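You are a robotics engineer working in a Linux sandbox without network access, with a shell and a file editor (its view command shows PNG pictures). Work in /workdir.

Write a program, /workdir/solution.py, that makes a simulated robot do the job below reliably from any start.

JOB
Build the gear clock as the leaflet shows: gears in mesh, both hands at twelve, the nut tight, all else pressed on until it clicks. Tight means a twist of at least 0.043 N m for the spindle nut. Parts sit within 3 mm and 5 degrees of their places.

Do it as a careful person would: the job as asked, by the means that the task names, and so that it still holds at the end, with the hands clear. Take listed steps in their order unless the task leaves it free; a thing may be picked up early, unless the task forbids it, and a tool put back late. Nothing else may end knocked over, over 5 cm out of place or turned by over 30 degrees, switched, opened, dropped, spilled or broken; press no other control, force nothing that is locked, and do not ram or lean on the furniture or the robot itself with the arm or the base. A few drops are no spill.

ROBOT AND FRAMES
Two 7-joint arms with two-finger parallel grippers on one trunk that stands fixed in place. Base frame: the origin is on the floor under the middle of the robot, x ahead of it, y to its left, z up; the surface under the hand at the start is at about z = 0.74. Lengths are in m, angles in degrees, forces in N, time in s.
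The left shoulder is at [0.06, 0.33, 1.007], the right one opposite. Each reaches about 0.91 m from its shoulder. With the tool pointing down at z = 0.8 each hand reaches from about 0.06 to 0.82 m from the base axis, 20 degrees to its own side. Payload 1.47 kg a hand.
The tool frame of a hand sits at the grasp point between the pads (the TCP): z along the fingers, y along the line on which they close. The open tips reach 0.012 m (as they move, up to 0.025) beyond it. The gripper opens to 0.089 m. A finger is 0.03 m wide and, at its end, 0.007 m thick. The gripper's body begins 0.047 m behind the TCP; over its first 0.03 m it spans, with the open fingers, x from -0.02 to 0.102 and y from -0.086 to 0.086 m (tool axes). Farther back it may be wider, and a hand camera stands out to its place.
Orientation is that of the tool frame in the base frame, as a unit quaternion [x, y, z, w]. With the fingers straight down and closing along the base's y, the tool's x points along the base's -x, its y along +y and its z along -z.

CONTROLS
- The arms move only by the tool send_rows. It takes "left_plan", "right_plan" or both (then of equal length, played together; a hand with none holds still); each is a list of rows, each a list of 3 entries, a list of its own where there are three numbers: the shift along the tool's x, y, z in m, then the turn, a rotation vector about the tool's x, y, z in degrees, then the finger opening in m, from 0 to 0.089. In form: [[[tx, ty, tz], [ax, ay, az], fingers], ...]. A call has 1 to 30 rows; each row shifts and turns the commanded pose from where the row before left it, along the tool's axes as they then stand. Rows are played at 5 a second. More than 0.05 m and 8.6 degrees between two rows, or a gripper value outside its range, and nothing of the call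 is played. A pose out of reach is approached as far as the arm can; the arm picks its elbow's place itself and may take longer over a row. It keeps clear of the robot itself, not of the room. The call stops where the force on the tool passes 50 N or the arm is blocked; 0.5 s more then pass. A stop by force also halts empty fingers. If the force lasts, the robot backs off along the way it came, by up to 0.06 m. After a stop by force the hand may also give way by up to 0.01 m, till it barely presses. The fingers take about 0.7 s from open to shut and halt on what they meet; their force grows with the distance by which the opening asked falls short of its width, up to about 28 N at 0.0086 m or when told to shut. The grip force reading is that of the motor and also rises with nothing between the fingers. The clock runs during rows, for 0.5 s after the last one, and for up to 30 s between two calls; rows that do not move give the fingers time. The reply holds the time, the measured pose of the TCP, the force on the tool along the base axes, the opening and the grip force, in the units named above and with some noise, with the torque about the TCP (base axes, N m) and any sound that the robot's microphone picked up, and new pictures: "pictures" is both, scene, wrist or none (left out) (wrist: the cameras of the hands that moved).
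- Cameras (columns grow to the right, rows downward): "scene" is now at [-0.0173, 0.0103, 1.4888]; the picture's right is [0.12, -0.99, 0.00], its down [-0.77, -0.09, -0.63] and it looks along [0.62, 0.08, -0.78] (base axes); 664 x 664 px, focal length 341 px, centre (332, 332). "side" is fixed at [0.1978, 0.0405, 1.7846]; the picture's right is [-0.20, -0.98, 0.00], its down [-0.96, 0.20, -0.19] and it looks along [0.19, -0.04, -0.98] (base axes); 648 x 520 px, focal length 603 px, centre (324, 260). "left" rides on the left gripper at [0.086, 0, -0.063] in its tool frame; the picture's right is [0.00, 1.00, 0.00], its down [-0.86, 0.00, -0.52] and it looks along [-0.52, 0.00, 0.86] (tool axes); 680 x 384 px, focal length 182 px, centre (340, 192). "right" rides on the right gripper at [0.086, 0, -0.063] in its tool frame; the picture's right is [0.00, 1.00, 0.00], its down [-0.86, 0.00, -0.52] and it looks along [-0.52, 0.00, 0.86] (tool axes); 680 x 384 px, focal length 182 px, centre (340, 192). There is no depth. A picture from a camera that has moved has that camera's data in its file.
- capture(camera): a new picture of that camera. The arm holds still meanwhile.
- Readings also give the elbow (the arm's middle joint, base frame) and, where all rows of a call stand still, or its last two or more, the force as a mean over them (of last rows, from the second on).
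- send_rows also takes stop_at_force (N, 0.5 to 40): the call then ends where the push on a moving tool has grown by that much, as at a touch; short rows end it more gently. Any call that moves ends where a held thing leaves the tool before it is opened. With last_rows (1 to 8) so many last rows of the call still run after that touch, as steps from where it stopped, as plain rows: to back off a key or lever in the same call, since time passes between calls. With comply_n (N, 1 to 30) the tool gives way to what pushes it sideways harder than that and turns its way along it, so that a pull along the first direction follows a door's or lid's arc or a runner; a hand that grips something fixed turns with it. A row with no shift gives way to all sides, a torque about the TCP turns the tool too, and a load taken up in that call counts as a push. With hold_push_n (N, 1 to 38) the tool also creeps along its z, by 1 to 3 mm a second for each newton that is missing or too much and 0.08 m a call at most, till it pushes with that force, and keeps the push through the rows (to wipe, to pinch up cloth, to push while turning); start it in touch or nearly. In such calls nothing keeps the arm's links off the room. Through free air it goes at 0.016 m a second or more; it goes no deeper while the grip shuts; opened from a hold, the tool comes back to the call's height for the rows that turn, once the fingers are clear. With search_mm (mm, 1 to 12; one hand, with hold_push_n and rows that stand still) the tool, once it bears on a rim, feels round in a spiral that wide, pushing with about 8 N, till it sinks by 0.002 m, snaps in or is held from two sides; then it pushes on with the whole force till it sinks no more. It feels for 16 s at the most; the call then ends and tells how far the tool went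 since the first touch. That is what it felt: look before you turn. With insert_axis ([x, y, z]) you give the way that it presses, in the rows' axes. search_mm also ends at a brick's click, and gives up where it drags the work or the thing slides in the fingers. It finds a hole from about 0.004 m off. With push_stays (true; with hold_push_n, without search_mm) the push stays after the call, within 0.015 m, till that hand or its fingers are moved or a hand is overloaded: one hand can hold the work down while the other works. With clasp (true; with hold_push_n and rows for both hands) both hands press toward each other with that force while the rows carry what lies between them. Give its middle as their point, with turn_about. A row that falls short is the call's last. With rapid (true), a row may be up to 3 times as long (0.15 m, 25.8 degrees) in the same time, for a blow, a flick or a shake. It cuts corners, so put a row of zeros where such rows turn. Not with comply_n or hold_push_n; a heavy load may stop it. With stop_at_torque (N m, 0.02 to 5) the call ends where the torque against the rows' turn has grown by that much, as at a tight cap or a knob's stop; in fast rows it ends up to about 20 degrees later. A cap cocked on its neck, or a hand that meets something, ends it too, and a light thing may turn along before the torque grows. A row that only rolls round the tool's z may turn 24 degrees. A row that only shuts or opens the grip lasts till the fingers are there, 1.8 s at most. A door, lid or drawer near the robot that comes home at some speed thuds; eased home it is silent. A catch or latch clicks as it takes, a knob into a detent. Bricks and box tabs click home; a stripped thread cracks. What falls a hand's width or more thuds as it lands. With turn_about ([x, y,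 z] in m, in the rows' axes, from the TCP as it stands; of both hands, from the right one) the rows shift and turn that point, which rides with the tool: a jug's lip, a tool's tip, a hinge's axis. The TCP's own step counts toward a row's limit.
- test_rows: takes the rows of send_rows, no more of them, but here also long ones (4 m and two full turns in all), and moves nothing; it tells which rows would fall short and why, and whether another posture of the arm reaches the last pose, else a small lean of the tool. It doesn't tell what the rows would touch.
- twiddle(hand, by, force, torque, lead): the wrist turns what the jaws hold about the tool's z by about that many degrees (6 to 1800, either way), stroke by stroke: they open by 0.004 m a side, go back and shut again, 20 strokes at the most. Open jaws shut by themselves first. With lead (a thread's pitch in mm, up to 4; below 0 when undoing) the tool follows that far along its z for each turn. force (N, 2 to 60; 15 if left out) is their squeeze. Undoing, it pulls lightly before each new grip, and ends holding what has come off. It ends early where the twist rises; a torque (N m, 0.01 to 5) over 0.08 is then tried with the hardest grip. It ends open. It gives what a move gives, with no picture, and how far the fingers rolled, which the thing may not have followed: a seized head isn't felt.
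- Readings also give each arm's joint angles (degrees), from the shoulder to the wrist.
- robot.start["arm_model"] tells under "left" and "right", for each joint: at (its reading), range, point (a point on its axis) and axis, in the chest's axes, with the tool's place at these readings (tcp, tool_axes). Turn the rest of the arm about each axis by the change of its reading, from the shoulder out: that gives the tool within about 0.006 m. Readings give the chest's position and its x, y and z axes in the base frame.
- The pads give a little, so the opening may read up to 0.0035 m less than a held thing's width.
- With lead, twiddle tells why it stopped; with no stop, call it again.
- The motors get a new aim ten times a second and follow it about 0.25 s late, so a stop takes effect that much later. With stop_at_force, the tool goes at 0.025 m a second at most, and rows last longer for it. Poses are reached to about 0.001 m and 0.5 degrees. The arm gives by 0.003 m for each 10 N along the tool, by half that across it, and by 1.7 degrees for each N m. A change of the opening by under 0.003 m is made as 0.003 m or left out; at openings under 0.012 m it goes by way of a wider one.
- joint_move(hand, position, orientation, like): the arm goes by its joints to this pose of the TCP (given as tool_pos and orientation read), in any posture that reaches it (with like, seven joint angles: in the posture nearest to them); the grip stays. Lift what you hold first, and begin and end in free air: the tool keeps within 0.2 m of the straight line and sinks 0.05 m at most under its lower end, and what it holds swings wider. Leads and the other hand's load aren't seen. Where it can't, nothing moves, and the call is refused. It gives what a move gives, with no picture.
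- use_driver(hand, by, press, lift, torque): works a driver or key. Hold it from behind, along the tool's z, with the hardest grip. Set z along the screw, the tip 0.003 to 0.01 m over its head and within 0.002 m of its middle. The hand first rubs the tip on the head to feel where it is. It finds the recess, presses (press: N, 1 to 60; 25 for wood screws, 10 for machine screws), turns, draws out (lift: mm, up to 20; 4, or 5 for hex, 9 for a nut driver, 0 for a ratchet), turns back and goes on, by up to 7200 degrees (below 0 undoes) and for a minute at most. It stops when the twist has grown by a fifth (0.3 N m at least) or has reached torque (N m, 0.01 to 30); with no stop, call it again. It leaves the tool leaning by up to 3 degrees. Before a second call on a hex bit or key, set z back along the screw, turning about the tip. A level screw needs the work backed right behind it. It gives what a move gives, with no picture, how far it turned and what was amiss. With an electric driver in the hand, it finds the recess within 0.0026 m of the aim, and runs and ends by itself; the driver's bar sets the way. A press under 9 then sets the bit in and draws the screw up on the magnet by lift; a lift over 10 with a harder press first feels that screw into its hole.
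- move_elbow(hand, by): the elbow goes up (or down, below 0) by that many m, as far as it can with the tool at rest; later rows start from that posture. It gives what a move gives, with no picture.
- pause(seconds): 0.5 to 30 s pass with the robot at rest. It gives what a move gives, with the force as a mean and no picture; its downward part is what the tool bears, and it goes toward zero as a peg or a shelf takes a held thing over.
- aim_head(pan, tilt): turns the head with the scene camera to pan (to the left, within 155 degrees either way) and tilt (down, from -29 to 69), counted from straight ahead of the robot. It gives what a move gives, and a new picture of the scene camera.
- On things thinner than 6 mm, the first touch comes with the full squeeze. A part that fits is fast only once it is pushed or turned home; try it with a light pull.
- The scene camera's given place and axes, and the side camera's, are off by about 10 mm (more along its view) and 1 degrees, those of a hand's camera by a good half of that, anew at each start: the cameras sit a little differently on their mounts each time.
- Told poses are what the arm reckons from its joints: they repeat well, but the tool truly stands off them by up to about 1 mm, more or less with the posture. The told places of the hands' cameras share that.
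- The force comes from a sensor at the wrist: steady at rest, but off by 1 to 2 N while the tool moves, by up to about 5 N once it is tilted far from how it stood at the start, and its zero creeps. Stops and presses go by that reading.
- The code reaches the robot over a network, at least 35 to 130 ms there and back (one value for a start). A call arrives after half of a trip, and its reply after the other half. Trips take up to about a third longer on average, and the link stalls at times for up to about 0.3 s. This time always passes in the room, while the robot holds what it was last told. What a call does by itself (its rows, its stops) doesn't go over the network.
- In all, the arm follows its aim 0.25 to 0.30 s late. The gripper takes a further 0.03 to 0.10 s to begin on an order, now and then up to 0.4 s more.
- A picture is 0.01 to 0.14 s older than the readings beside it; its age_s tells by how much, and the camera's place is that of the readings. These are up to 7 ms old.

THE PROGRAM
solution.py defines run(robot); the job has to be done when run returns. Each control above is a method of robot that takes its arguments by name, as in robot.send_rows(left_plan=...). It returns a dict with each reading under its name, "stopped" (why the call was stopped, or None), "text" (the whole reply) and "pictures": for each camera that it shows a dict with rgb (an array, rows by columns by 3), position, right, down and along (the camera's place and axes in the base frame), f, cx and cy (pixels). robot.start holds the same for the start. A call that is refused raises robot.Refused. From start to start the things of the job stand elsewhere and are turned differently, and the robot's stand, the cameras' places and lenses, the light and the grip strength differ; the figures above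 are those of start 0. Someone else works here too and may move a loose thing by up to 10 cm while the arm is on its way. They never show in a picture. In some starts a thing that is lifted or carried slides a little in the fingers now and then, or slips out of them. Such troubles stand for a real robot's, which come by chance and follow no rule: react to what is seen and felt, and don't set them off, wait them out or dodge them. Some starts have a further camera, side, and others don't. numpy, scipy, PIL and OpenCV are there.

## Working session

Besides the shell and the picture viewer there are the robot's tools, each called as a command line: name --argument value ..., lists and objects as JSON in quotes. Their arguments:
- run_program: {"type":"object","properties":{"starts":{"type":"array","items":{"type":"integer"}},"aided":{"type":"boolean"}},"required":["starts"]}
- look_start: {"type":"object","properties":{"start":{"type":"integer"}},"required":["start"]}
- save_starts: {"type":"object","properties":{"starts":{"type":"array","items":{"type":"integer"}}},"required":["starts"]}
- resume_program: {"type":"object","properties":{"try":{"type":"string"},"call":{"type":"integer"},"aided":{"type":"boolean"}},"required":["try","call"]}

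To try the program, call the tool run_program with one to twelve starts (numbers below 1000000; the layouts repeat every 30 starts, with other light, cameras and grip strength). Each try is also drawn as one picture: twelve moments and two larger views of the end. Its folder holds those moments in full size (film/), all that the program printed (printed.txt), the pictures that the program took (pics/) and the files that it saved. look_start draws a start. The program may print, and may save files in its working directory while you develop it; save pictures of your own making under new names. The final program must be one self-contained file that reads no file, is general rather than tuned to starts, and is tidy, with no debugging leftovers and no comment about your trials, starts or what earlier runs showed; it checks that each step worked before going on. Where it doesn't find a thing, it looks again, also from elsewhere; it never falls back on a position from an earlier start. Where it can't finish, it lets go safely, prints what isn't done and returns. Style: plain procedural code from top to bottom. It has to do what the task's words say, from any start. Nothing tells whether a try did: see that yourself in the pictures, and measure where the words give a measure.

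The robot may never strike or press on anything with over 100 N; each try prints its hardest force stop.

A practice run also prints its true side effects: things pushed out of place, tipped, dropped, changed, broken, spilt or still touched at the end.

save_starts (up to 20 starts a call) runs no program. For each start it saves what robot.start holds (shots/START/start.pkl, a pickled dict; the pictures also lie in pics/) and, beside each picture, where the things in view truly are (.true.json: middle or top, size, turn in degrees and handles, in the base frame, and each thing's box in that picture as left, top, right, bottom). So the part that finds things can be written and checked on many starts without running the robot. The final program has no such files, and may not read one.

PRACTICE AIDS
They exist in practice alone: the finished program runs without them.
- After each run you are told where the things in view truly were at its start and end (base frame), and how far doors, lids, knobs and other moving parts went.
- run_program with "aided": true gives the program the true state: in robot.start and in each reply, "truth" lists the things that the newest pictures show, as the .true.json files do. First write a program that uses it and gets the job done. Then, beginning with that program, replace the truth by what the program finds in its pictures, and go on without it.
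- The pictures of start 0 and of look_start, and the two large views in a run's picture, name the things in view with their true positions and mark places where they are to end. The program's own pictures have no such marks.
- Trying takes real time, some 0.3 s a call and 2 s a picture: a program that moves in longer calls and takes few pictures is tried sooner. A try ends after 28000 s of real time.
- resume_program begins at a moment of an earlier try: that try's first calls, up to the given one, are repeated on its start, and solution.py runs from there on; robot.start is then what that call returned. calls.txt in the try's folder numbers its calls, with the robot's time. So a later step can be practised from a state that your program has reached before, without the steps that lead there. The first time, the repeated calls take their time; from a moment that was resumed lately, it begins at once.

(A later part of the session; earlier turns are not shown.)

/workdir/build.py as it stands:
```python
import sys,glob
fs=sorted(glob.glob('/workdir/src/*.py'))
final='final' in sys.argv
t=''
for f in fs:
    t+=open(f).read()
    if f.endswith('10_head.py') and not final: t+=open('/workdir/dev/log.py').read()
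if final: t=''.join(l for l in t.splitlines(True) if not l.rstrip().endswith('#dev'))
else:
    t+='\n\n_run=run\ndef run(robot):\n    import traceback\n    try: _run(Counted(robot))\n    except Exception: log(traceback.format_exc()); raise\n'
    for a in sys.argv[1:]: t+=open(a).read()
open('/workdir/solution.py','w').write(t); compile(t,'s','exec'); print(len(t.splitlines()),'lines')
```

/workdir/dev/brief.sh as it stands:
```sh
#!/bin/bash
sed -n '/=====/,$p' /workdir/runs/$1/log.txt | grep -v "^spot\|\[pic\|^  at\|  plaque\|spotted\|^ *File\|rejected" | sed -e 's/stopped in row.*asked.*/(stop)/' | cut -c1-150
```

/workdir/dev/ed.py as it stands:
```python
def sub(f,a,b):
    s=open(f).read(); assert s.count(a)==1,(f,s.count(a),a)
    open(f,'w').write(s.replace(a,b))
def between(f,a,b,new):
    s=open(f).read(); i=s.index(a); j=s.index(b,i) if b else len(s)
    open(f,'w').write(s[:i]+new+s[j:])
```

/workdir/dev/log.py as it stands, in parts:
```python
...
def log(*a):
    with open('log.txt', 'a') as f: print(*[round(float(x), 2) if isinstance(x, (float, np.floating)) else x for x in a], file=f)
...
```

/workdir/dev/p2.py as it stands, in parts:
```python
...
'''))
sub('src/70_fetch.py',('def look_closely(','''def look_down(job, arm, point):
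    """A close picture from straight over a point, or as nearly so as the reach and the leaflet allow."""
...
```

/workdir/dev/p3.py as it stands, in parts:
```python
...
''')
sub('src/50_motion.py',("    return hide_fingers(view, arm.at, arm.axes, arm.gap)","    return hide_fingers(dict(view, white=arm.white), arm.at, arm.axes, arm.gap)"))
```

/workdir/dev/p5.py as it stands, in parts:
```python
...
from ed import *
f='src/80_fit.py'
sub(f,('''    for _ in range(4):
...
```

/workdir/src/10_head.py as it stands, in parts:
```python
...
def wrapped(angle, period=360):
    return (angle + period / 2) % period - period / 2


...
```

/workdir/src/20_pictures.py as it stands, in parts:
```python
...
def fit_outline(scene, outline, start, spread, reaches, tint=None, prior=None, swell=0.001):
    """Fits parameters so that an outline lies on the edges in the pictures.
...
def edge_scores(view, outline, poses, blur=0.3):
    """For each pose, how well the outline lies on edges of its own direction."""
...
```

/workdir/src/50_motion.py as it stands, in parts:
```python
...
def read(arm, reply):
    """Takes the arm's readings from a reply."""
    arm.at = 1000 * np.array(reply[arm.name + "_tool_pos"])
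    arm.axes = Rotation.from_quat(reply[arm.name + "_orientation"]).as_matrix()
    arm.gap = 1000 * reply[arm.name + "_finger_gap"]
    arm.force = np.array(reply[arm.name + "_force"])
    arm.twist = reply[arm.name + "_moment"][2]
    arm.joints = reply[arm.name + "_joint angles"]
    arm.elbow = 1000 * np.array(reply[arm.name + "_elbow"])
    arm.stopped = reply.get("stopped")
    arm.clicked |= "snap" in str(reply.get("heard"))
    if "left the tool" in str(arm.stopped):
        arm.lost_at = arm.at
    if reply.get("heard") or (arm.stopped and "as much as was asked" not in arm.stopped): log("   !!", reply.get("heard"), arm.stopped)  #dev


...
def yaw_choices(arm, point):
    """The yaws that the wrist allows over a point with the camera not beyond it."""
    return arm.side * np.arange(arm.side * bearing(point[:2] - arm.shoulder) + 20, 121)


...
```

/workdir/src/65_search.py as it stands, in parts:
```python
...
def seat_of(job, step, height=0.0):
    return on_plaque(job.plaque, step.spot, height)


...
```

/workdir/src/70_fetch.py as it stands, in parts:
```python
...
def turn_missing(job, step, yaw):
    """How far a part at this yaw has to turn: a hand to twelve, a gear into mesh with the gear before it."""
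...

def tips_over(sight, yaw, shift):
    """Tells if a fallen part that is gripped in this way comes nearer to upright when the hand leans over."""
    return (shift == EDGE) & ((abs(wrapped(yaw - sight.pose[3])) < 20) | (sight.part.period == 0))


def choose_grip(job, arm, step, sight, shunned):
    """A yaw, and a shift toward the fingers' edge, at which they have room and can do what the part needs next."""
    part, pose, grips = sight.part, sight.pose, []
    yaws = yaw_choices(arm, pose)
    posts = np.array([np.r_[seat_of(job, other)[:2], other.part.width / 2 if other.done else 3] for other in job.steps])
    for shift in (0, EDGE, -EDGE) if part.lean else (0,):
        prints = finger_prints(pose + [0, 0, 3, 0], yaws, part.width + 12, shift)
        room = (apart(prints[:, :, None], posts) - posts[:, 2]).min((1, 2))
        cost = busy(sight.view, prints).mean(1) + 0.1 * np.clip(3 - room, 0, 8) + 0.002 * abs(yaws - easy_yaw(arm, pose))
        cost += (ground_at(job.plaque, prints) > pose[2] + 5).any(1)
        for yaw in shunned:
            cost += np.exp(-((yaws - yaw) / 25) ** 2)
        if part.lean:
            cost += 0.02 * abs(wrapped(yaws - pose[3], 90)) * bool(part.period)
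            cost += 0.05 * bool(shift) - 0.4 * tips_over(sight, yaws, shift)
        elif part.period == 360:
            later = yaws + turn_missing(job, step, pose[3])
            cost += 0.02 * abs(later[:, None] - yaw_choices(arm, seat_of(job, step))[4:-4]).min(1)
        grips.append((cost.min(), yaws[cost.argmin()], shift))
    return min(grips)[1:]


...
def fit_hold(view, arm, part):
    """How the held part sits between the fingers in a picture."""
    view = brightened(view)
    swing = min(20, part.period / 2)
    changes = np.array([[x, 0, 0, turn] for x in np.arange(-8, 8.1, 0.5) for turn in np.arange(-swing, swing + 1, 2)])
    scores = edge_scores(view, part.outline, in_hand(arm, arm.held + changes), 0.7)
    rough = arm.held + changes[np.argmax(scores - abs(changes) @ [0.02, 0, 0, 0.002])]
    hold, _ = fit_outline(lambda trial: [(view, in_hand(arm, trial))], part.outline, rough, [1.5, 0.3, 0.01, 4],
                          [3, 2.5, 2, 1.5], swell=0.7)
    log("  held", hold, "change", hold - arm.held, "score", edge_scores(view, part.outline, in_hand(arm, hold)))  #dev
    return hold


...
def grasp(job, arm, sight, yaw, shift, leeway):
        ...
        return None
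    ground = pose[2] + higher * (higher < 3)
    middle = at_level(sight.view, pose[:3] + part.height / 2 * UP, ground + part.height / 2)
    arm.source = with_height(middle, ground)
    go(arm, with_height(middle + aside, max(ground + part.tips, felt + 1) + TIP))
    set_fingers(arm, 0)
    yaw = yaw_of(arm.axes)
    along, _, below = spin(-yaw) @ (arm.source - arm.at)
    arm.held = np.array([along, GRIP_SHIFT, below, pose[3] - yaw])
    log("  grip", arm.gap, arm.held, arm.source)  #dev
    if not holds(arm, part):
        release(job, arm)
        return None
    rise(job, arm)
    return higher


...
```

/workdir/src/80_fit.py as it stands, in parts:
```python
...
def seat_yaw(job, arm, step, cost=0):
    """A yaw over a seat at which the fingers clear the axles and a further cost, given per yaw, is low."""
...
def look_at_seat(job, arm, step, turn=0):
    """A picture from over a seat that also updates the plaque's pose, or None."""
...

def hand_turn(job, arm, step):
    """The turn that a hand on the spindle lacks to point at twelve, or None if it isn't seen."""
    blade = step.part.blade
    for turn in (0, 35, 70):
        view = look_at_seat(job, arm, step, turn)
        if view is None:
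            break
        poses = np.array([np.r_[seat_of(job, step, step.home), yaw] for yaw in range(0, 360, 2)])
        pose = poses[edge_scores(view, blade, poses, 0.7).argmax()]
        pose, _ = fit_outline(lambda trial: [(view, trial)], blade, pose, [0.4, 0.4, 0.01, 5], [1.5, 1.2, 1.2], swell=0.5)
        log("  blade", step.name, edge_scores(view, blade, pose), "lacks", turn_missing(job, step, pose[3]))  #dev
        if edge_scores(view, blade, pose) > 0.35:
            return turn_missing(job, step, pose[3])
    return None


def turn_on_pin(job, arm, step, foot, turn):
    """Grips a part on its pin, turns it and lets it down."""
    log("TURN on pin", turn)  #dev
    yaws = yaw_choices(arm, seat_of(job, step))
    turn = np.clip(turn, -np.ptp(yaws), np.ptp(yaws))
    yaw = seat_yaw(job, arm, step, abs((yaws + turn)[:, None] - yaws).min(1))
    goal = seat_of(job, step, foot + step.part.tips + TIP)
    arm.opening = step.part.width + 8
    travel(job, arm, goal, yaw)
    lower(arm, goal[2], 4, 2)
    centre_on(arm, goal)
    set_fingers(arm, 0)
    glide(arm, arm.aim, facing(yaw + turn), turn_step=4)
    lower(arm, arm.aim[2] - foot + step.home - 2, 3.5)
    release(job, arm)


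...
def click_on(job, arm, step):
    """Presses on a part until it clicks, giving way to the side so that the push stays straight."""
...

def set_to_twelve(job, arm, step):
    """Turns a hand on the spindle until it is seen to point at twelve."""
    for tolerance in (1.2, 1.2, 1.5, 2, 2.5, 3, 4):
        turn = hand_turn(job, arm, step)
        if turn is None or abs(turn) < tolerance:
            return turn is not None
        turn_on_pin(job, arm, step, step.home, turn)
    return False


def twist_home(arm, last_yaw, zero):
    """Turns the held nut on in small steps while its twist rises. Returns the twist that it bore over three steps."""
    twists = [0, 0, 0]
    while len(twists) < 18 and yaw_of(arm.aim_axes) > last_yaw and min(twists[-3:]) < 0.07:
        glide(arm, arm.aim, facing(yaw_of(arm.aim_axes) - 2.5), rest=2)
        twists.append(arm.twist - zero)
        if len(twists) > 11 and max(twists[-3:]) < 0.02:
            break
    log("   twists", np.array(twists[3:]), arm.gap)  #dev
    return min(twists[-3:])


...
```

```bash
cd /workdir && cat src/20_pictures.py src/40_find.py; ls; ls tries 2>/dev/null | tail -20
```

```text
# Pictures

def make_view(picture, mount=np.zeros(6)):
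    u, _, v = np.linalg.svd(np.array([picture["right"], picture["down"], picture["along"]]).T)
    rgb = cv2.GaussianBlur(picture["rgb"].astype(np.float32), (0, 0), 0.5)
    view = dict(told_eye=1000 * np.array(picture["position"]), told_axes=u @ v, f=picture["f"],
                centre=np.array([picture["cx"], picture["cy"]]) - 0.5, rgb=rgb, edges=edge_field(rgb),
                shown=np.pad(np.ones(np.subtract(rgb.shape[:2], 8), np.float32), 4))
    return mounted(view, mount)


def mounted(view, mount):
    """The view with its camera shifted and turned on its mount."""
    axes = view["told_axes"]
    return dict(view, eye=view["told_eye"] + axes @ mount[:3], axes=axes @ turned(mount[3:]))


def project(view, points):
    local = (points - view["eye"]) @ view["axes"]
    return local[..., :2] / np.maximum(local[..., 2:], 1e-3) * view["f"] + view["centre"]


def in_picture(view, pixels):
    return sample(view["shown"], pixels) > 0.5


def brightened(view):
    """The view with its shadows lifted."""
    rgb = 24 * np.sqrt(view["rgb"] + 4)
    return dict(view, rgb=rgb, edges=edge_field(rgb))


def tip_length(gap):
    """How far the fingertips stand beyond the TCP at an opening."""
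    return np.interp(gap, [0, 10, 30, 40, 60, 89], [24.3, TIP, TIP, 24.2, 20.9, 11.7])


def hide_fingers(view, tool, axes, gap):
    """Marks what the fingers cover as not shown."""
    tip = tip_length(gap) + 1
    for side in (-1, 1):
        for thickness, end in ((9, tip), (16, tip - 14)):
            corners = np.array([[x, side * (gap / 2 + y), z]
                                for x in (-16, 16) for y in (-0.3, thickness) for z in (end, -45)])
            hull = cv2.convexHull(np.round(8 * project(view, tool + corners @ axes.T)).astype(np.int32))
            cv2.fillConvexPoly(view["shown"], hull, 0, shift=3)
    return view


def sample(image, pixels):
    """Bilinear samples of an image at any array of pixel positions."""
    flat = np.clip(pixels, -9, 9999).astype(np.float32).reshape(-1, 2)
    padded = np.zeros((-(-len(flat) // 1024) * 1024, 2), np.float32)
    padded[:len(flat)] = flat
    values = cv2.remap(image, padded.reshape(-1, 1024, 2), None, cv2.INTER_LINEAR, borderMode=cv2.BORDER_REPLICATE)
    return values.reshape((-1,) + image.shape[2:])[:len(flat)].reshape(pixels.shape[:-1] + image.shape[2:])


def level_grid(centre, half, step):
    """A square of points at the height of its centre."""
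    shifts = step * np.arange(-(half // step), half // step + 1)
    return centre[:3] + np.stack(np.meshgrid(shifts, shifts, [0], indexing="ij"), -1)[:, :, 0]


def drawn(view, outline, poses):
    """Of each rib the point that the camera sees against the background, its pixel and the normal there."""
    out, ribs = outline[:, 0], outline[:, 1:]
    eye = (view["eye"] - poses[..., :3])[..., None, :] @ spin(poses[..., 3])
    sight = eye - ribs[:, 0]
    outward = (ribs * out[:, None]).sum(-1) * sight[..., 2:] - ribs[..., 2] * (out * sight).sum(-1, keepdims=True)
    points = ribs[np.arange(len(ribs)), outward.argmax(-1)]
    pixels = project(view, placed(points, poses))
    along = unit(project(view, placed(points + 0.1 * np.cross(UP, out), poses)) - pixels)
    return points, pixels, along[..., ::-1] * [-1, 1]


def find_edges(view, pixels, normals, reach, tint=None):
    """Offsets along the normals to the nearest clear edge, and which of them are clear."""
    steps = np.arange(-reach - 1, reach + 1.01, 0.25)
    colours = sample(view["rgb"], pixels[:, None] + steps[:, None] * normals[:, None])
    change = colours[:, :-4] - colours[:, 4:]
    strength = np.linalg.norm(change, axis=-1) if tint is None else change @ tint
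    steps = steps[2:-2]
    best = (strength * np.exp(-0.5 * (steps / reach) ** 2))[:, 2:-2].argmax(1) + 2
    peak = strength[np.arange(len(best)), best]
    weight = np.clip(strength - 0.6 * peak[:, None], 0, None) * (abs(steps - steps[best, None]) < 1.3)
    offsets = (weight * steps).sum(1) / (weight.sum(1) + 1e-9)
    return offsets, (peak > 8) & in_picture(view, pixels)


def fit_outline(scene, outline, start, spread, reaches, tint=None, prior=None, swell=0.001):
    """Fits parameters so that an outline lies on the edges in the pictures.

    scene(parameters) lists (view, pose) pairs; spread is the width of the prior for each parameter, and swell that
    for the pixels by which blur makes the thing look larger or smaller.
    Returns the parameters and, per pair, which outline points lie on an edge.
    """
    values, spread = np.r_[start, 0.0], np.r_[spread, swell]
    prior = values if prior is None else np.r_[prior, 0.0]
    for reach in reaches:
        matches = []
        for view, pose in scene(values[:-1]):
            points, pixels, normals = drawn(view, outline, pose)
            offsets, clear = find_edges(view, pixels, normals, reach, tint)
            matches.append((points, pixels + offsets[:, None] * normals, normals, clear))

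        def misses(trial):
            return np.concatenate([((project(view, placed(points, pose)) - found) * normals).sum(1) + trial[-1]
                                   for (view, pose), (points, found, normals, _) in zip(scene(trial[:-1]), matches)])

        clear = np.concatenate([match[3] for match in matches])
        scale = max(0.35, reach / 4)
        miss = misses(values)
        slope = np.stack([(misses(values + step) - miss) / 1e-3 for step in 1e-3 * np.eye(len(values))], 1)
        slope[~clear] = 0
        change = np.zeros(len(values))
        for _ in range(4):
            weight = 0.3 / (scale ** 2 + (miss + slope @ change) ** 2)
            change = -np.linalg.solve(slope.T @ (slope * weight[:, None]) + np.diag(spread ** -2),
                                      slope.T @ (weight * miss) + (values - prior) / spread ** 2)
        values = values + change
    return values[:-1], (clear & (abs(misses(values)) < 0.6)).reshape(len(matches), -1)


def edge_field(rgb):
    """Per pixel, the edge's direction as a doubled angle, with a length that nears 1 for strong edges."""
    gx, gy = cv2.Scharr(rgb, -1, 1, 0) / 23, cv2.Scharr(rgb, -1, 0, 1) / 23
    field = np.stack([(gx * gx - gy * gy).sum(-1), 2 * (gx * gy).sum(-1)], -1)
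    strength = np.sqrt(np.linalg.norm(field, axis=-1, keepdims=True))
    return (unit(field) * strength / (strength + 12)).astype(np.float32)


def edge_scores(view, outline, poses, blur=0.3):
    """For each pose, how well the outline lies on edges of its own direction."""
    field = cv2.GaussianBlur(view["edges"], (0, 0), blur)
    _, pixels, normals = drawn(view, outline, poses)
    x, y = normals[..., 0], normals[..., 1]
    found = sample(field, pixels)
    shown = in_picture(view, pixels)
    agreement = (found[..., 0] * (x * x - y * y) + found[..., 1] * 2 * x * y) * shown
    return agreement.sum(-1) / np.maximum(shown.sum(-1), 0.6 * len(outline))


def around(pose, reach, step, turns=(0,)):
    shifts = np.arange(-reach, reach + 1e-6, step)
    return pose + np.array([[x, y, 0, turn] for turn in turns for x in shifts for y in shifts])


# Seeing the parts

def tone_of(colours):
    logs = np.log(colours + 5)
    return np.stack([logs[..., 0] - logs[..., 1], logs[..., 2] - logs[..., 1], logs[..., 1]], -1)


def tone_at(view, points):
    return tone_of(np.median(sample(view["rgb"], project(view, points)), 0))


def tone_gap(a, b):
    return np.linalg.norm((a - b) * [1, 1, 0.22], axis=-1)


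def busy(view, points):
    """How strong the edges are at points, from 0 to 1."""
    return np.linalg.norm(sample(view["edges"], project(view, points)), axis=-1)


def at_level(view, point, level):
    """Where the line of sight through a point meets a height."""
    return point + (point - view["eye"]) * ((level - point[..., 2]) / (point[..., 2] - view["eye"][2]))[..., None]


def fit_part(view, part, guess, reach, swing):
    """A part's pose within a reach and a swing of a guess, and how well its outline fits there."""
    swing = min(swing, part.period / 2)
    poses = around(guess, reach, 1.25, np.linspace(-swing, swing, 1 + 2 * int(np.ceil(swing / 4))))
    pose = poses[edge_scores(view, part.outline, poses, 0.7).argmax()]
    pose, _ = fit_outline(lambda trial: [(view, trial)], part.outline, pose, [2, 2, 0.01, 5], [1.5, 1.2, 1.2])
    return pose, edge_scores(view, part.outline, pose)


def peaks_of(scores, least, count):
    """The indices of the highest local peaks in a map."""
    rows, columns = np.nonzero((scores == cv2.dilate(scores, np.ones((7, 7)))) & (scores > least))
    order = np.argsort(-scores[rows, columns])[:count]
    return rows[order], columns[order]


def lumps(view, part, centre, half):
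    """Points at the height of a centre where something of about a part's size and colour stands out."""
    grid = level_grid(centre, half + 36, 2)
    pixels = project(view, grid)
    colours = sample(view["rgb"], pixels)
    tones = tone_of(colours)
    contrast = np.linalg.norm(tones - tone_of(cv2.medianBlur(colours.astype(np.uint8), 41) + 0.0), axis=-1)
    alike = np.exp(-(tone_gap(tones - view["white"], part.tone) / 0.3) ** 2)
    stuff = alike * np.clip(np.maximum(contrast / 0.3, 2 * busy(view, grid) - 0.6), 0, 1) * in_picture(view, pixels)
    span = apart(level_grid(STILL, 36, 2), STILL)
    core, halo = span < part.radius, (span > part.radius + 3) & (span < part.radius + 9)
    pattern = core / core.sum() - halo / halo.sum()
    scores = cv2.matchTemplate(stuff.astype(np.float32), pattern.astype(np.float32), cv2.TM_CCORR)
    return grid[18:-18, 18:-18][peaks_of(scores, max(0.1, 0.3 * scores.max()), 10)]


def rounds(view, plaque, part, centre, half):
    """Points at the height of a centre where a round outline of a part's size shows, even on ground of its colour."""
    grid = level_grid(centre, half, 2)
    pixels = project(view, grid)
    gap = tone_gap(tone_of(sample(cv2.blur(view["rgb"], (5, 5)), pixels)) - view["white"], part.tone)
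    scores = edge_scores(view, part.outline[::2], standing_at(view, plaque, part, grid), 1.2) - 0.6 * gap
    return grid[peaks_of((scores * in_picture(view, pixels)).astype(np.float32), 0.05, 6)]


def ground_at(plaque, points):
    """The height of what lies under points: the dial, the plaque or else a tray."""
    local = (points[..., :3] - plaque[:3]) @ spin(plaque[3])
    on_board = (abs(local[..., :2]) < [123, 83]).all(-1)
    return plaque[2] + np.where(on_board, DIAL_HEIGHT * (apart(local, DIAL) < 59), -TRAY_DEPTH)


def standing_at(view, plaque, part, points):
    """The poses of a part whose middle is seen at points."""
    ground = ground_at(plaque, at_level(view, points, plaque[2] + 5))
    return np.concatenate([at_level(view, points, ground + part.height / 2)[..., :2],
                           np.stack([ground, 0 * ground], -1)], -1)


def petal_score(view, part, pose):
    """How well a picture agrees with a fallen rose, whose foot is plain and whose petals are full of edges."""
    if not part.period:
        return 0.2 - busy(view, placed(circles([9], part.height), pose)).mean()
    foot, petals = (np.array([(x, y, 25) for y in range(-7, 8)]) for x in (6.5, -3))
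    return busy(view, placed(petals, pose)).mean() - busy(view, placed(foot, pose)).mean() - 0.3


def sighting(view, part, guess, reach):
    """A part's best pose near a guess, with a score for how well shape, colour and a clear surround agree with it."""
    pose, score = fit_part(view, part, guess, reach, 180)
    tone = tone_at(view, placed(circles(part.width * np.array([0.15, 0.25, 0.35]), 0.7 * part.height), pose))
    surround, _, _ = drawn(view, ring(part.radius + 4, [(0, 0), (0, 0.8 * part.height)], 48), pose)
    crowded = np.mean(busy(view, placed(surround, pose)) > 0.5)
    if "CANDS" in globals(): CANDS.append((part, pose, score, tone - view["white"], crowded))  #dev
    score -= 0.6 * tone_gap(tone - view["white"], part.tone) + 0.8 * max(0, crowded - 0.25)
    if part.lean:
        score += 0.04 + part.petals * 0.5 * petal_score(view, part, pose)
    return SimpleNamespace(view=view, part=part, pose=pose, score=score)


def outdone(sight):
    """Tells if a part of another kind fits better where one was sighted."""
    part = sight.part
    return any(sighting(sight.view, other, sight.pose, 1.25).score > sight.score for other in PARTS.values()
               if 0 < tone_gap(other.tone, part.tone) < 0.45 and other.radius > 0.7 * part.radius)


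def spot_parts(view, plaque, part, centre, half, fitted, wary):
    """Sightings of the loose parts of a kind near a centre; when wary, also of what might be a fallen one.

    fitted: middles and radii of the parts on the plaque.
    """
    centre = with_height(centre, plaque[2] - TRAY_DEPTH + part.height / 2)
    points = list(lumps(view, part, centre, half))
    if wary and part.fallen:
        points += list(rounds(view, plaque, part, centre, half))
    sights = []
    for point in points:
        if any(apart(at_level(view, middle, point[2]), point) < radius + 3 for middle, radius in fitted):
            continue
        guess = standing_at(view, plaque, part, point)
        sight = max((sighting(view, posture, guess + [0, 0, 0, yaw], 5) for posture, yaw in postures(part, wary)),
                    key=lambda seen: seen.score)
        if sight.score > (0.05 if wary else part.least) and not outdone(sight):
            sights.append(sight)
            log("   spotted", sight.pose, sight.score, sight.part.lean)  #dev
        elif sight.score > 0.6 * part.least: log("   rejected", sight.pose, sight.score)  #dev
    return sorted(sights, key=lambda seen: -seen.score)


def postures(part, wary):
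    """The ways that a part may rest, each with the yaw around which to try it."""
    fallen = [(posture, yaw) for posture in part.fallen for yaw in ((0, 180) if posture.period else (0,))]
    return [(part, 0)] + fallen * wary


def knob_score(sight, tone):
    """How cleanly a knob's outline parts its tone from all else, and if it is on its head, how dark its bore is."""
    view, part, on_head = sight.view, sight.part, sight.part.lean and not sight.part.period
    unlike = np.linalg.norm((tone_of(view["rgb"]) - tone) * [1, 1, 0.1], axis=-1).astype(np.float32)
    poses = around(sight.pose, 1.5, 0.375, np.arange(-12, 13, 6) if part.period else (0,))
    _, pixels, normals = drawn(view, part.outline[:40] if on_head else part.outline, poses)
    normals = normals * np.sign(((pixels - pixels.mean(1, keepdims=True)) * normals).sum(-1, keepdims=True))
    inside, outside, beyond = (sample(unlike, pixels + step * normals) for step in (-1.2, 1.2, 3.6))
    score = 2 * ((outside - inside) / (np.max([inside, outside, beyond], 0) + 0.03)).mean(-1).max()
    if on_head:
        rim, bore = (tone_at(view, placed(circles([radius], part.height), sight.pose)) for radius in (4.8, 1.2))
        score += 1.5 * np.clip((rim - bore).sum() - 0.3, -0.3, 0.3)
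    return score


def identify(view, plaque, part, point):
    """How a part rests at a point, from a close picture from above. None if it isn't there."""
    guess = standing_at(view, plaque, part, point + part.height / 2 * UP)
    sights = [sighting(view, posture, guess + [0, 0, rise, yaw], 7.5)
              for posture, yaw in postures(part, True) for rise in (-6, 0, 5)]
    sight = max(sights, key=lambda seen: seen.score)
    if sight.score < 0.75 * part.least or outdone(sight):
        log("   identify none", sight.pose, sight.score)  #dev
        return None
    if part.fallen and not part.petals:
        tone = tone_at(view, placed(circles(part.width * np.array([0.25, 0.35]), 0.7 * part.height), sight.pose))
        sight = max(sights, key=lambda seen: seen.score + knob_score(seen, tone))
    log("   identify", sight.pose, sight.score, sight.part.lean, np.array([s.score + (knob_score(s, tone) if part.fallen and not part.petals else 0) for s in sights]).reshape(-1, 3).max(1))  #dev
    sight.pose[2] = guess[2]
    return sight


def free_spot(view, pose, part, allowed):
    """The roomiest allowed point of the surface that a part stands on, or None."""
    grid = level_grid(pose, 200, 2)
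    bare = ((busy(view, grid) < 0.4) & in_picture(view, project(view, grid))).astype(np.uint8)
    bare = cv2.erode(bare, np.ones((3, 3)), borderValue=0)
    _, labels = cv2.connectedComponents(bare, connectivity=4)
    beside = labels[(apart(grid, pose) < part.radius + 16) & (labels > 0)]
    if not len(beside):
        return None
    room = 2 * cv2.distanceTransform(bare, cv2.DIST_L2, 5) * (labels == np.bincount(beside).argmax()) * allowed(grid)
    return grid[np.unravel_index(room.argmax(), room.shape)] if room.max() > part.radius + 6 else None
build.py
dev
pics
runs
shots
solution.py
src
start0
```

```bash
cd /workdir && ls runs | tail -30; for r in $(ls runs | grep '^028'); do echo "### $r"; dev/brief.sh $r | sed -n '/===== hour/,/===== nut/p' | cut -c1-140 | head -50; done
```

```text
020_start0
020_start1
020_start3
020_start4
021_start0
021_start10
021_start11
021_start3
021_start7
021_start8
022_start7
023_start0
024_start11
024_start13
024_start24
024_start3
024_start7
024_start8
025_start24
026_start24
027_start13
028_start11
028_start13
028_start16
028_start18
028_start24
028_start8
029_start11
030_start18
031_start11
### 028_start11
===== hour hand call 615
  survey (0, -270) right 
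  look again 0
  felt -0.1 yaw -0.38 shift 0
  grip 16.5 [ -0.01   0.6  -28.8   14.09] [ 588.49 -141.64  745.4 ]
  held [  0.32   0.49 -28.8   13.57] change [ 0.33 -0.11 -0.   -0.53] score 0.36
  sunk 17.07 foot 12.93 xy err [0.06 0.61]
  pushed on: foot 12.13
  touch: foot 5.46 gap 10.5 False
   !! snap None
  pressed [-1.9 -1.2 14. ] foot 3.96 True
  blade hour hand 0.84 lacks -13.06
TURN on pin -13.06
  blade hour hand 0.82 lacks -12.89
TURN on pin -12.89
  blade hour hand 0.83 lacks -13.26
TURN on pin -13.26
  blade hour hand 0.82 lacks -13.19
TURN on pin -13.19
  blade hour hand 0.83 lacks -12.96
TURN on pin -12.96
  blade hour hand 0.83 lacks -13.23
TURN on pin -13.23
  blade hour hand 0.83 lacks -13.02
TURN on pin -13.02
### 028_start13
===== hour hand call 547
  survey (0, -270) right 
  felt 0.2 yaw -30.6 shift 0
  grip 15.5 [ -0.23   0.6  -28.8   21.39] [ 643.93 -254.09  744.8 ]
  held [ -0.4    0.45 -28.8   20.56] change [-0.18 -0.15 -0.   -0.83] score 0.39
  sunk 24.16 foot 5.84 xy err [0.56 0.25]
  touch: foot 6.04 gap 10.4 False
   !! snap None
  pressed [-1.9 -1.1 15.1] foot 4.64 True
  blade hour hand 0.53 lacks -0.61
===== minute hand call 588
  survey (0, -270) right 
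  felt 0.01 yaw -33.52 shift 0
  grip 13.2 [  0.46   0.6  -28.9   24.22] [ 634.89 -305.05  744.8 ]
  held [  0.83   0.57 -28.9   23.71] change [ 0.38 -0.03 -0.   -0.52] score 0.47
  sunk 11.23 foot 18.77 xy err [ 0.17 -0.  ]
  pushed on: foot 15.27
  touch: foot 15.66 gap 8.8 False
   !! snap None
  pressed [-1.9 -1.  12.5] foot 14.06 True
  blade minute hand 0.63 lacks -0.02
===== nut call 633
### 028_start16
===== hour hand call 662
  survey (0, -270) right 
  felt -0.27 yaw -28.98 shift 0
  grip 15.7 [ -0.34   0.6  -28.1   23.42] [ 576.89 -302.83  744.8 ]
  held [  0.75   0.9  -28.1   23.39] change [ 1.09  0.3  -0.   -0.03] score 0.48
  sunk 19.0 foot 11.0 xy err [ 0.82 -0.05]
  pushed on: foot 5.3
  touch: foot 5.38 gap 11.2 False
   !! snap None
  pressed [-0.1 -0.4 14.4] foot 4.18 True
  blade hour hand 0.52 lacks 1.76
TURN on pin 1.76
   !! pop None
   !! snap None
  blade hour hand 0.55 lacks -1.06
===== minute hand call 713
  survey (0, -270) right 
  felt -0.22 yaw -31.76 shift 0
  grip 13.1 [  0.04   0.6  -28.1   26.25] [ 572.38 -354.79  744.8 ]
  held [  0.73   0.85 -28.1   29.38] change [ 0.69  0.25 -0.    3.13] score 0.47
  sunk 15.21 foot 14.79 xy err [0.8  0.24]
  touch: foot 14.99 gap 8.8 False
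   !! snap None
  pressed [-0.5 -0.1 13.7] foot 13.59 True
  blade minute hand 0.62 lacks 7.62
TURN on pin 7.62
   !! pop None
   !! snap None
  blade minute hand 0.55 lacks 0.33
===== nut call 762
### 028_start18
===== hour hand call 501
  survey (0, -270) right 
  felt -0.22 yaw -24.45 shift 0
  grip 16.0 [  0.22   0.6  -28.2   24.16] [ 622.06 -194.65  744.7 ]
  held [  0.54   0.48 -28.2   20.75] change [ 0.32 -0.12 -0.   -3.41] score 0.47
  sunk 17.08 foot 12.92 xy err [0.12 0.09]
  pushed on: foot 5.52
  touch: foot 5.82 gap 10.8 False
   !! snap None
  pressed [-1.9 -1.3 15.1] foot 4.32 True
  blade hour hand 0.81 lacks -0.72
===== minute hand call 547
  survey (0, -270) right 
  felt -0.41 yaw -30.56 shift 0
  grip 13.2 [ -0.01   0.6  -28.4   30.43] [ 622.26 -246.78  744.8 ]
  held [ -0.3    0.7  -28.4   31.09] change [-0.29  0.1  -0.    0.65] score 0.44
  sunk 15.6 foot 14.4 xy err [0.38 0.21]
  touch: foot 15.46 gap 10.0 False
   !! snap None
  pressed [-0.6 -0.3 13.3] foot 13.76 True
  blade minute hand 0.66 lacks 5.35
TURN on pin 5.35
   !! pop None
   !! snap None
  blade minute hand 0.83 lacks -4.07
TURN on pin -4.07
   !! pop None
   !! snap None
  blade minute hand 0.73 lacks 0.63
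===== nut call 607
### 028_start24
===== hour hand call 658
  survey (0, -270) right 
  felt -1.23 yaw -27.69 shift 0
  grip 15.5 [ -0.1    0.6  -28.6   24.11] [627.79 -97.61 744.7 ]
PUT DOWN [ 507.79 -173.61  744.7 ] -27.77
   identify [ 507.6  -174.34  745.93   -4.16] 0.47 0 [0.47]
  felt -0.53 yaw 10.59 shift 0
  grip 15.5 [  0.67   0.6  -28.7  -14.72] [ 507.63 -174.33  745.4 ]
  held [  1.12   0.45 -28.7  -28.55] change [  0.45  -0.15  -0.   -13.83] score 0.32
  sunk 16.45 foot 13.55 xy err [-0.09  0.09]
  pushed on: foot 13.45
  touch: foot 14.16 gap 10.8 False
   !! snap None
  pressed [-4.2  0.7 17.8] foot 4.36 True
  blade hour hand 0.54 lacks -18.35
TURN on pin -18.35
   !! pop None
   !! snap None
  blade hour hand 0.59 lacks 0.39
===== minute hand call 728
  survey (0, -270) right 
  felt -0.8 yaw -20.24 shift 0
  grip 13.2 [  0.2    0.6  -28.7   16.34] [ 624.48 -149.53  744.9 ]
PUT DOWN [ 514.48 -167.53  744.9 ] -20.28
   identify [ 513.75 -167.57  745.7    -0.84] 0.43 0 [0.43]
  felt -0.0 yaw 11.36 shift 0
  grip 13.6 [ -0.28   0.6  -28.4  -12.32] [ 513.75 -167.57  745.7 ]
  held [ -0.31   0.09 -28.4  -16.43] change [-0.03 -0.51  0.   -4.11] score 0.37
  sunk 0.08 foot 29.92 xy err [-0.08 -0.49]
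  pull 0.2
  sunk -0.42 foot 30.42 xy err [-1.13 -0.7 ]
  pull -0.3
  sunk 0.38 foot 29.62 xy err [ 0.22 -0.54]
  pull 0.1
  sunk 7.78 foot 22.22 xy err [-0.19  0.55]
  pushed on: foot 14.92
  elbow left moved [ 0.  -0.5  0.2] lean 105.36 32.81 [-22.2, 39.4, 48.0, 98.8, -34.0, 57.4, -131.2] [2.6, 30.0, 16.9, 100.3, -10.5, 51.3, -
  touch: foot 14.63 gap 9.9 False
   !! snap None
  pressed [-2.   1.3 12.6] foot 13.33 True
  blade minute hand 0.6 lacks 3.21
TURN on pin 3.21
   !! pop None
   !! snap None
  blade minute hand 0.57 lacks 2.89
TURN on pin 2.89
   !! pop None
   !! snap None
  blade minute hand 0.6 lacks 1.82
TURN on pin 1.82
### 028_start8
===== hour hand call 504
  survey (0, -270) right 
  look again 0
  felt -0.71 yaw -20.06 shift 0
  grip 16.0 [  0.38   0.6  -28.3   20.14] [ 522.94 -144.03  744.8 ]
  held [  0.32   0.76 -28.3   19.27] change [-0.06  0.16 -0.   -0.87] score 0.42
  sunk 25.06 foot 4.94 xy err [0.36 0.33]
  touch: foot 5.25 gap 11.2 False
   !! snap None
  pressed [-1.  -1.2 15.2] foot 4.05 True
  blade hour hand 0.44 lacks -1.19
===== minute hand call 543
  survey (0, -270) right 
  felt -0.39 yaw -24.82 shift 0
  grip 13.1 [  0.06   0.6  -28.1   24.69] [ 523.3  -195.73  745.  ]
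  held [ -0.08   0.82 -28.1   22.51] change [-0.14  0.22 -0.   -2.18] score 0.3
  sunk 15.05 foot 14.95 xy err [ 0.23 -0.06]
  touch: foot 14.64 gap 10.1 False
   !! snap None
  pressed [-0.3 -1.  12.8] foot 13.24 True
  blade minute hand 0.5 lacks -1.16
===== nut call 579
```

```bash
cd /workdir && grep -c "pop" runs/02[3-9]*/log.txt runs/03*/log.txt | grep -v ":0"; cat dev/log.py; cat dev/x_tort.py
```

```text
runs/024_start13/log.txt:2
runs/024_start24/log.txt:2
runs/024_start3/log.txt:1
runs/024_start7/log.txt:2
runs/028_start16/log.txt:2
runs/028_start18/log.txt:2
runs/028_start24/log.txt:3
runs/031_start11/log.txt:1


np.set_printoptions(suppress=True, linewidth=220, precision=2)
CALLS=[0]
def log(*a):
    with open('log.txt', 'a') as f: print(*[round(float(x), 2) if isinstance(x, (float, np.floating)) else x for x in a], file=f)
class Counted:
    def __init__(s,r): s.r=r; s.start=r.start; s.Refused=r.Refused
    def __getattr__(s,n):
        def f(**k):
            CALLS[0]+=1
            r=getattr(s.r,n)(**k)
            if n=='capture': log('  [pic',CALLS[0],k['camera']+']')
            return r
        return f
def body(job):
    rng=np.random.default_rng(int(job.plaque[0])+SEED); carry=globals()['carry_over_pin']; dropped=set()
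    def clumsy(job,arm,step):
        key=id(step)
        if key in dropped or not WHICH(step): return carry(job,arm,step)
        dropped.add(key); goal=with_height(arm.aim+(seat_of(job,step)-arm.aim)*rng.uniform(.1,1),job.plaque[2]+TRAVEL)
        way=unit(goal-arm.aim); yaw=yaw_of(arm.aim_axes); go(arm,goal-20*way,easy_yaw(arm,goal)); yaw=yaw_of(arm.aim_axes)
        glide(arm,arm.aim,facing(yaw)@turned([0,rng.uniform(-TILT,TILT),0]))
        plan=[[(arm.aim_axes.T@way*.018).tolist(),[0,0,0],0 if i<1 else step.part.width/1000+.02] for i in range(4)]
        read(arm,arm.robot.send_rows(**{arm.name+'_plan':plan})); arm.aim,arm.aim_axes=arm.at,arm.axes
        log('TEST DROP',step.name,arm.at); arm.lost_at=arm.at; go(arm,arm.aim,yaw); set_fingers(arm,0)
        return False
    globals()['carry_over_pin']=clumsy
    build(job)
SEED=0; TILT=15
WHICH=lambda step: True
_build=build
def _b(job):
    global build
    build=_build; body(job)
build=_b
```

```bash
cd /workdir && ls runs/028_start16 | head; grep -n "pop\|snap" runs/028_start16/calls.txt | tail -20 | cut -c1-250; echo; sed -n '695,715p' runs/028_start16/calls.txt | cut -c1-220; cat runs/031_start11/log.txt | cut -c1-200 | tail -60
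```

```text
calls.txt
film
film.png
log.txt
pics
printed.txt
solution.py

695 1127.9 s send_rows
696 1128.9 s send_rows
697 1129.9 s send_rows
698 1131.0 s send_rows
699 1132.0 s send_rows
700 1133.0 s send_rows
701 1134.5 s send_rows
702 1135.5 s send_rows
703 1136.5 s send_rows
704 1136.6 s capture
705 1137.7 s send_rows
706 1142.7 s send_rows
707 1143.9 s send_rows
708 1145.0 s send_rows
709 1146.3 s send_rows
710 1147.6 s send_rows
711 1148.8 s send_rows
712 1149.8 s send_rows
713 1150.0 s capture
714 1152.8 s send_rows
715 1152.9 s capture
RESULT left [589.3438200456712, 61.924565959582594, 758.0999634076254, 162.62516979315765, -0.7600384740643976, 2.74829986079891, -5.757407159913077, -0.2911543297667182, 0.24085645484463725, -0.34640
RESULT right [589.7525893087582, 63.41062732922193, 758.3000058066664, 162.55801192912577, 7.211179105264356, -6.241884278831876, 5.165960670411351, -0.6228390104082802, -0.36278350965051426, -0.46972
===== hand
  [pic 662 right]
  at [619.0, 40.300000000000004, 832.4, np.float64(-6.30877806144181), 60.0] lean -45.15
  plaque [567.33  64.39 758.77 159.96] 100 3 137 75.93
  blade hour hand 0.83 lacks -13.0
lacks -13.0
gripped -13 15.5 -0.01
   !! pop None
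twists [0.02, 0.02, 0.01, 0.02, 0.02, 0.02] -13.03 15.5 pull -0.8
  [pic 681 right]
  at [619.7, 40.599999999999994, 834.0, np.float64(-6.423365523625984), 60.0] lean -46.46
  plaque [567.25  64.57 758.61 159.94] 106 1 138 77.08
  blade hour hand 0.81 lacks -2.94
lacks -2.94
gripped 3 15.5 -0.01
twists [0.0, -0.01, -0.01, -0.01, 0.0, -0.01] 3.0 15.5 pull -0.1
  [pic 700 right]
  at [620.7, 41.4, 834.7, np.float64(-6.537591981079075), 60.0] lean -46.22
  plaque [567.36  64.37 758.62 159.84] 107 2 136 75.17
  blade hour hand 0.81 lacks -8.27
lacks -8.27
gripped -3 16.0 0.0
twists [-0.01, -0.01, -0.01, -0.01, -0.01, -0.01] -2.81 16.0 pull 0.2
  [pic 719 right]
  at [620.5, 40.4, 834.0, np.float64(-6.652261107037011), 60.0] lean -46.64
  plaque [567.18  64.54 758.8  159.87] 105 1 135 75.31
  blade hour hand 0.83 lacks -8.03
lacks -8.03
gripped 1.5 16.0 0.01
twists [0.01, 0.01, 0.01, 0.01, 0.01, 0.01] 1.25 16.0 pull -0.2
  [pic 734 right]
  at [620.3, 40.9, 834.7, np.float64(-6.423611198833629), 60.0] lean -45.9
  plaque [567.12  64.39 758.5  159.83] 108 1 137 77.07
  blade hour hand 0.84 lacks -13.43
lacks -13.43
gripped -6 15.5 0.01
twists [0.0, 0.0, 0.01, 0.0, 0.0, 0.0] -5.95 15.5 pull 0.1
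  [pic 753 right]
  at [620.0, 40.300000000000004, 834.0, np.float64(-6.308898371882328), 60.0] lean -45.64
  plaque [566.62  64.11 758.3  159.71] 107 1 137 77.34
  blade hour hand 0.83 lacks -9.96
lacks -9.96
gripped 6 16.0 -0.01
twists [-0.01, -0.01, -0.01, 0.0, 0.0, -0.01] 6.0 15.5 pull 0.2
  [pic 772 right]
  at [619.9, 40.5, 834.8, np.float64(-6.537819844065589), 60.0] lean -47.11
  plaque [566.49  63.77 758.55 159.59] 108 1 136 75.85
  blade hour hand 0.81 lacks -19.59
lacks -19.59
  [pic 774 right]
  at [619.7, 39.5, 834.6, np.float64(-6.652261107037011), 60.0] lean -46.84
  plaque [566.79  64.   758.64 159.62] 104 2 140 78.04
  touch: foot 5.16 gap 10.7 False
   !! snap None
  pressed [-1.1 -0.5 15.3] foot 3.86 True
click again True
```

```bash
cd /workdir && cat dev/ed.py && cat > /tmp/e1.py <<'EOF'
import sys; sys.path.insert(0,'/workdir/dev')
from ed import *
import os; os.chdir('/workdir/src')
sub('50_motion.py','''    arm.clicked |= "snap" in str(reply.get("heard"))
''','''    heard = str(reply.get("heard"))
    if "snap" in heard or "pop" in heard:
        arm.clicked = heard.rfind("snap") > heard.rfind("pop")
''')
sub('70_fetch.py','''def tips_over(''','''def off_flats(part, turn):
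    """By how much the fingers miss the flats of a hand's eight-sided hub when it is turned so far against them."""
    return wrapped(turn - 22.5, 45) * (part.period == 360)


def tips_over(''')
sub('70_fetch.py','''            cost += 0.02 * abs(later[:, None] - yaw_choices(arm, seat_of(job, step))[4:-4]).min(1)
''','''            cost += 0.02 * abs(later[:, None] - yaw_choices(arm, seat_of(job, step))[4:-4]).min(1)
            cost += 0.1 * abs(off_flats(part, pose[3] - yaws))
''')
sub('70_fetch.py','''    swing = min(20, part.period / 2)
''','''    swing = part.period / 2 if part.fit == "mesh" else 0
''')
sub('70_fetch.py','''part.outline, rough, [1.5, 0.3, 0.01, 4],
                          [3, 2.5, 2, 1.5], swell=0.7)''','''part.outline, rough,
                          [1.5, 0.3, 0.01, 4 if swing else 0.01], [3, 2.5, 2, 1.5], swell=0.7)''')
sub('70_fetch.py','''below, pose[3] - yaw])''','''below, pose[3] - yaw - off_flats(part, pose[3] - yaw)])''')
between('80_fit.py','def hand_turn(','def turn_on_pin(','''def hand_turn(job, arm, step):
    """The turn that a hand on the spindle lacks to point at twelve, or None if it isn't seen."""
    blade, best, lacking = step.part.blade, 0.35, None
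    for turn in (0, 35, 70):
        view = look_at_seat(job, arm, step, turn)
        if view is None:
            break
        poses = np.array([np.r_[seat_of(job, step, step.home), yaw] for yaw in range(0, 360, 2)])
        pose = poses[edge_scores(view, blade, poses, 0.7).argmax()]
        pose, _ = fit_outline(lambda trial: [(view, trial)], blade, pose, [0.4, 0.4, 0.01, 5], [1.5, 1.2, 1.2], swell=0.5)
        score = edge_scores(view, blade, pose)
        log("  blade", step.name, score, "lacks", turn_missing(job, step, pose[3]))  #dev
        if score > best:
            best, lacking = score, turn_missing(job, step, pose[3])
        if best > 0.58:
            break
    return lacking


''')
sub('80_fit.py','''    turn = np.clip(turn, -np.ptp(yaws), np.ptp(yaws))
    yaw = seat_yaw(job, arm, step, abs((yaws + turn)[:, None] - yaws).min(1))
''','''    askew = off_flats(step.part, job.plaque[3] + 90 - turn - yaws)
    turn = np.clip(turn, -np.ptp(yaws) / 2, np.ptp(yaws) / 2)
    yaw = seat_yaw(job, arm, step, abs((yaws + turn)[:, None] - yaws).min(1) + 3 * abs(askew))
''')
between('80_fit.py','def set_to_twelve(','def twist_home(','''def set_to_twelve(job, arm, step):
    """Turns a hand on the spindle until it is seen to point at twelve, and clicks it home again where that frees it."""
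    for tolerance in (2, 2, 2.5, 2.5, 3, 3, 3.5, 4):
        turn = hand_turn(job, arm, step)
        if turn is None or abs(turn) < tolerance:
            return turn is not None
        turn_on_pin(job, arm, step, step.home, turn)
        if not click_on(job, arm, step):
            break
    return False


''')
EOF
python3 /tmp/e1.py && sed -n '/def turn_on_pin/,/^def mesh/p' src/80_fit.py && python3 build.py
```

```text
def sub(f,a,b):
    s=open(f).read(); assert s.count(a)==1,(f,s.count(a),a)
    open(f,'w').write(s.replace(a,b))
def between(f,a,b,new):
    s=open(f).read(); i=s.index(a); j=s.index(b,i) if b else len(s)
    open(f,'w').write(s[:i]+new+s[j:])
def turn_on_pin(job, arm, step, foot, turn):
    """Grips a part on its pin, turns it and lets it down."""
    log("TURN on pin", turn)  #dev
    yaws = yaw_choices(arm, seat_of(job, step))
    askew = off_flats(step.part, job.plaque[3] + 90 - turn - yaws)
    turn = np.clip(turn, -np.ptp(yaws) / 2, np.ptp(yaws) / 2)
    yaw = seat_yaw(job, arm, step, abs((yaws + turn)[:, None] - yaws).min(1) + 3 * abs(askew))
    goal = seat_of(job, step, foot + step.part.tips + TIP)
    arm.opening = step.part.width + 8
    travel(job, arm, goal, yaw)
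    lower(arm, goal[2], 4, 2)
    centre_on(arm, goal)
    set_fingers(arm, 0)
    glide(arm, arm.aim, facing(yaw + turn), turn_step=4)
    lower(arm, arm.aim[2] - foot + step.home - 2, 3.5)
    release(job, arm)


def mesh(job, arm, step):
1580 lines
```

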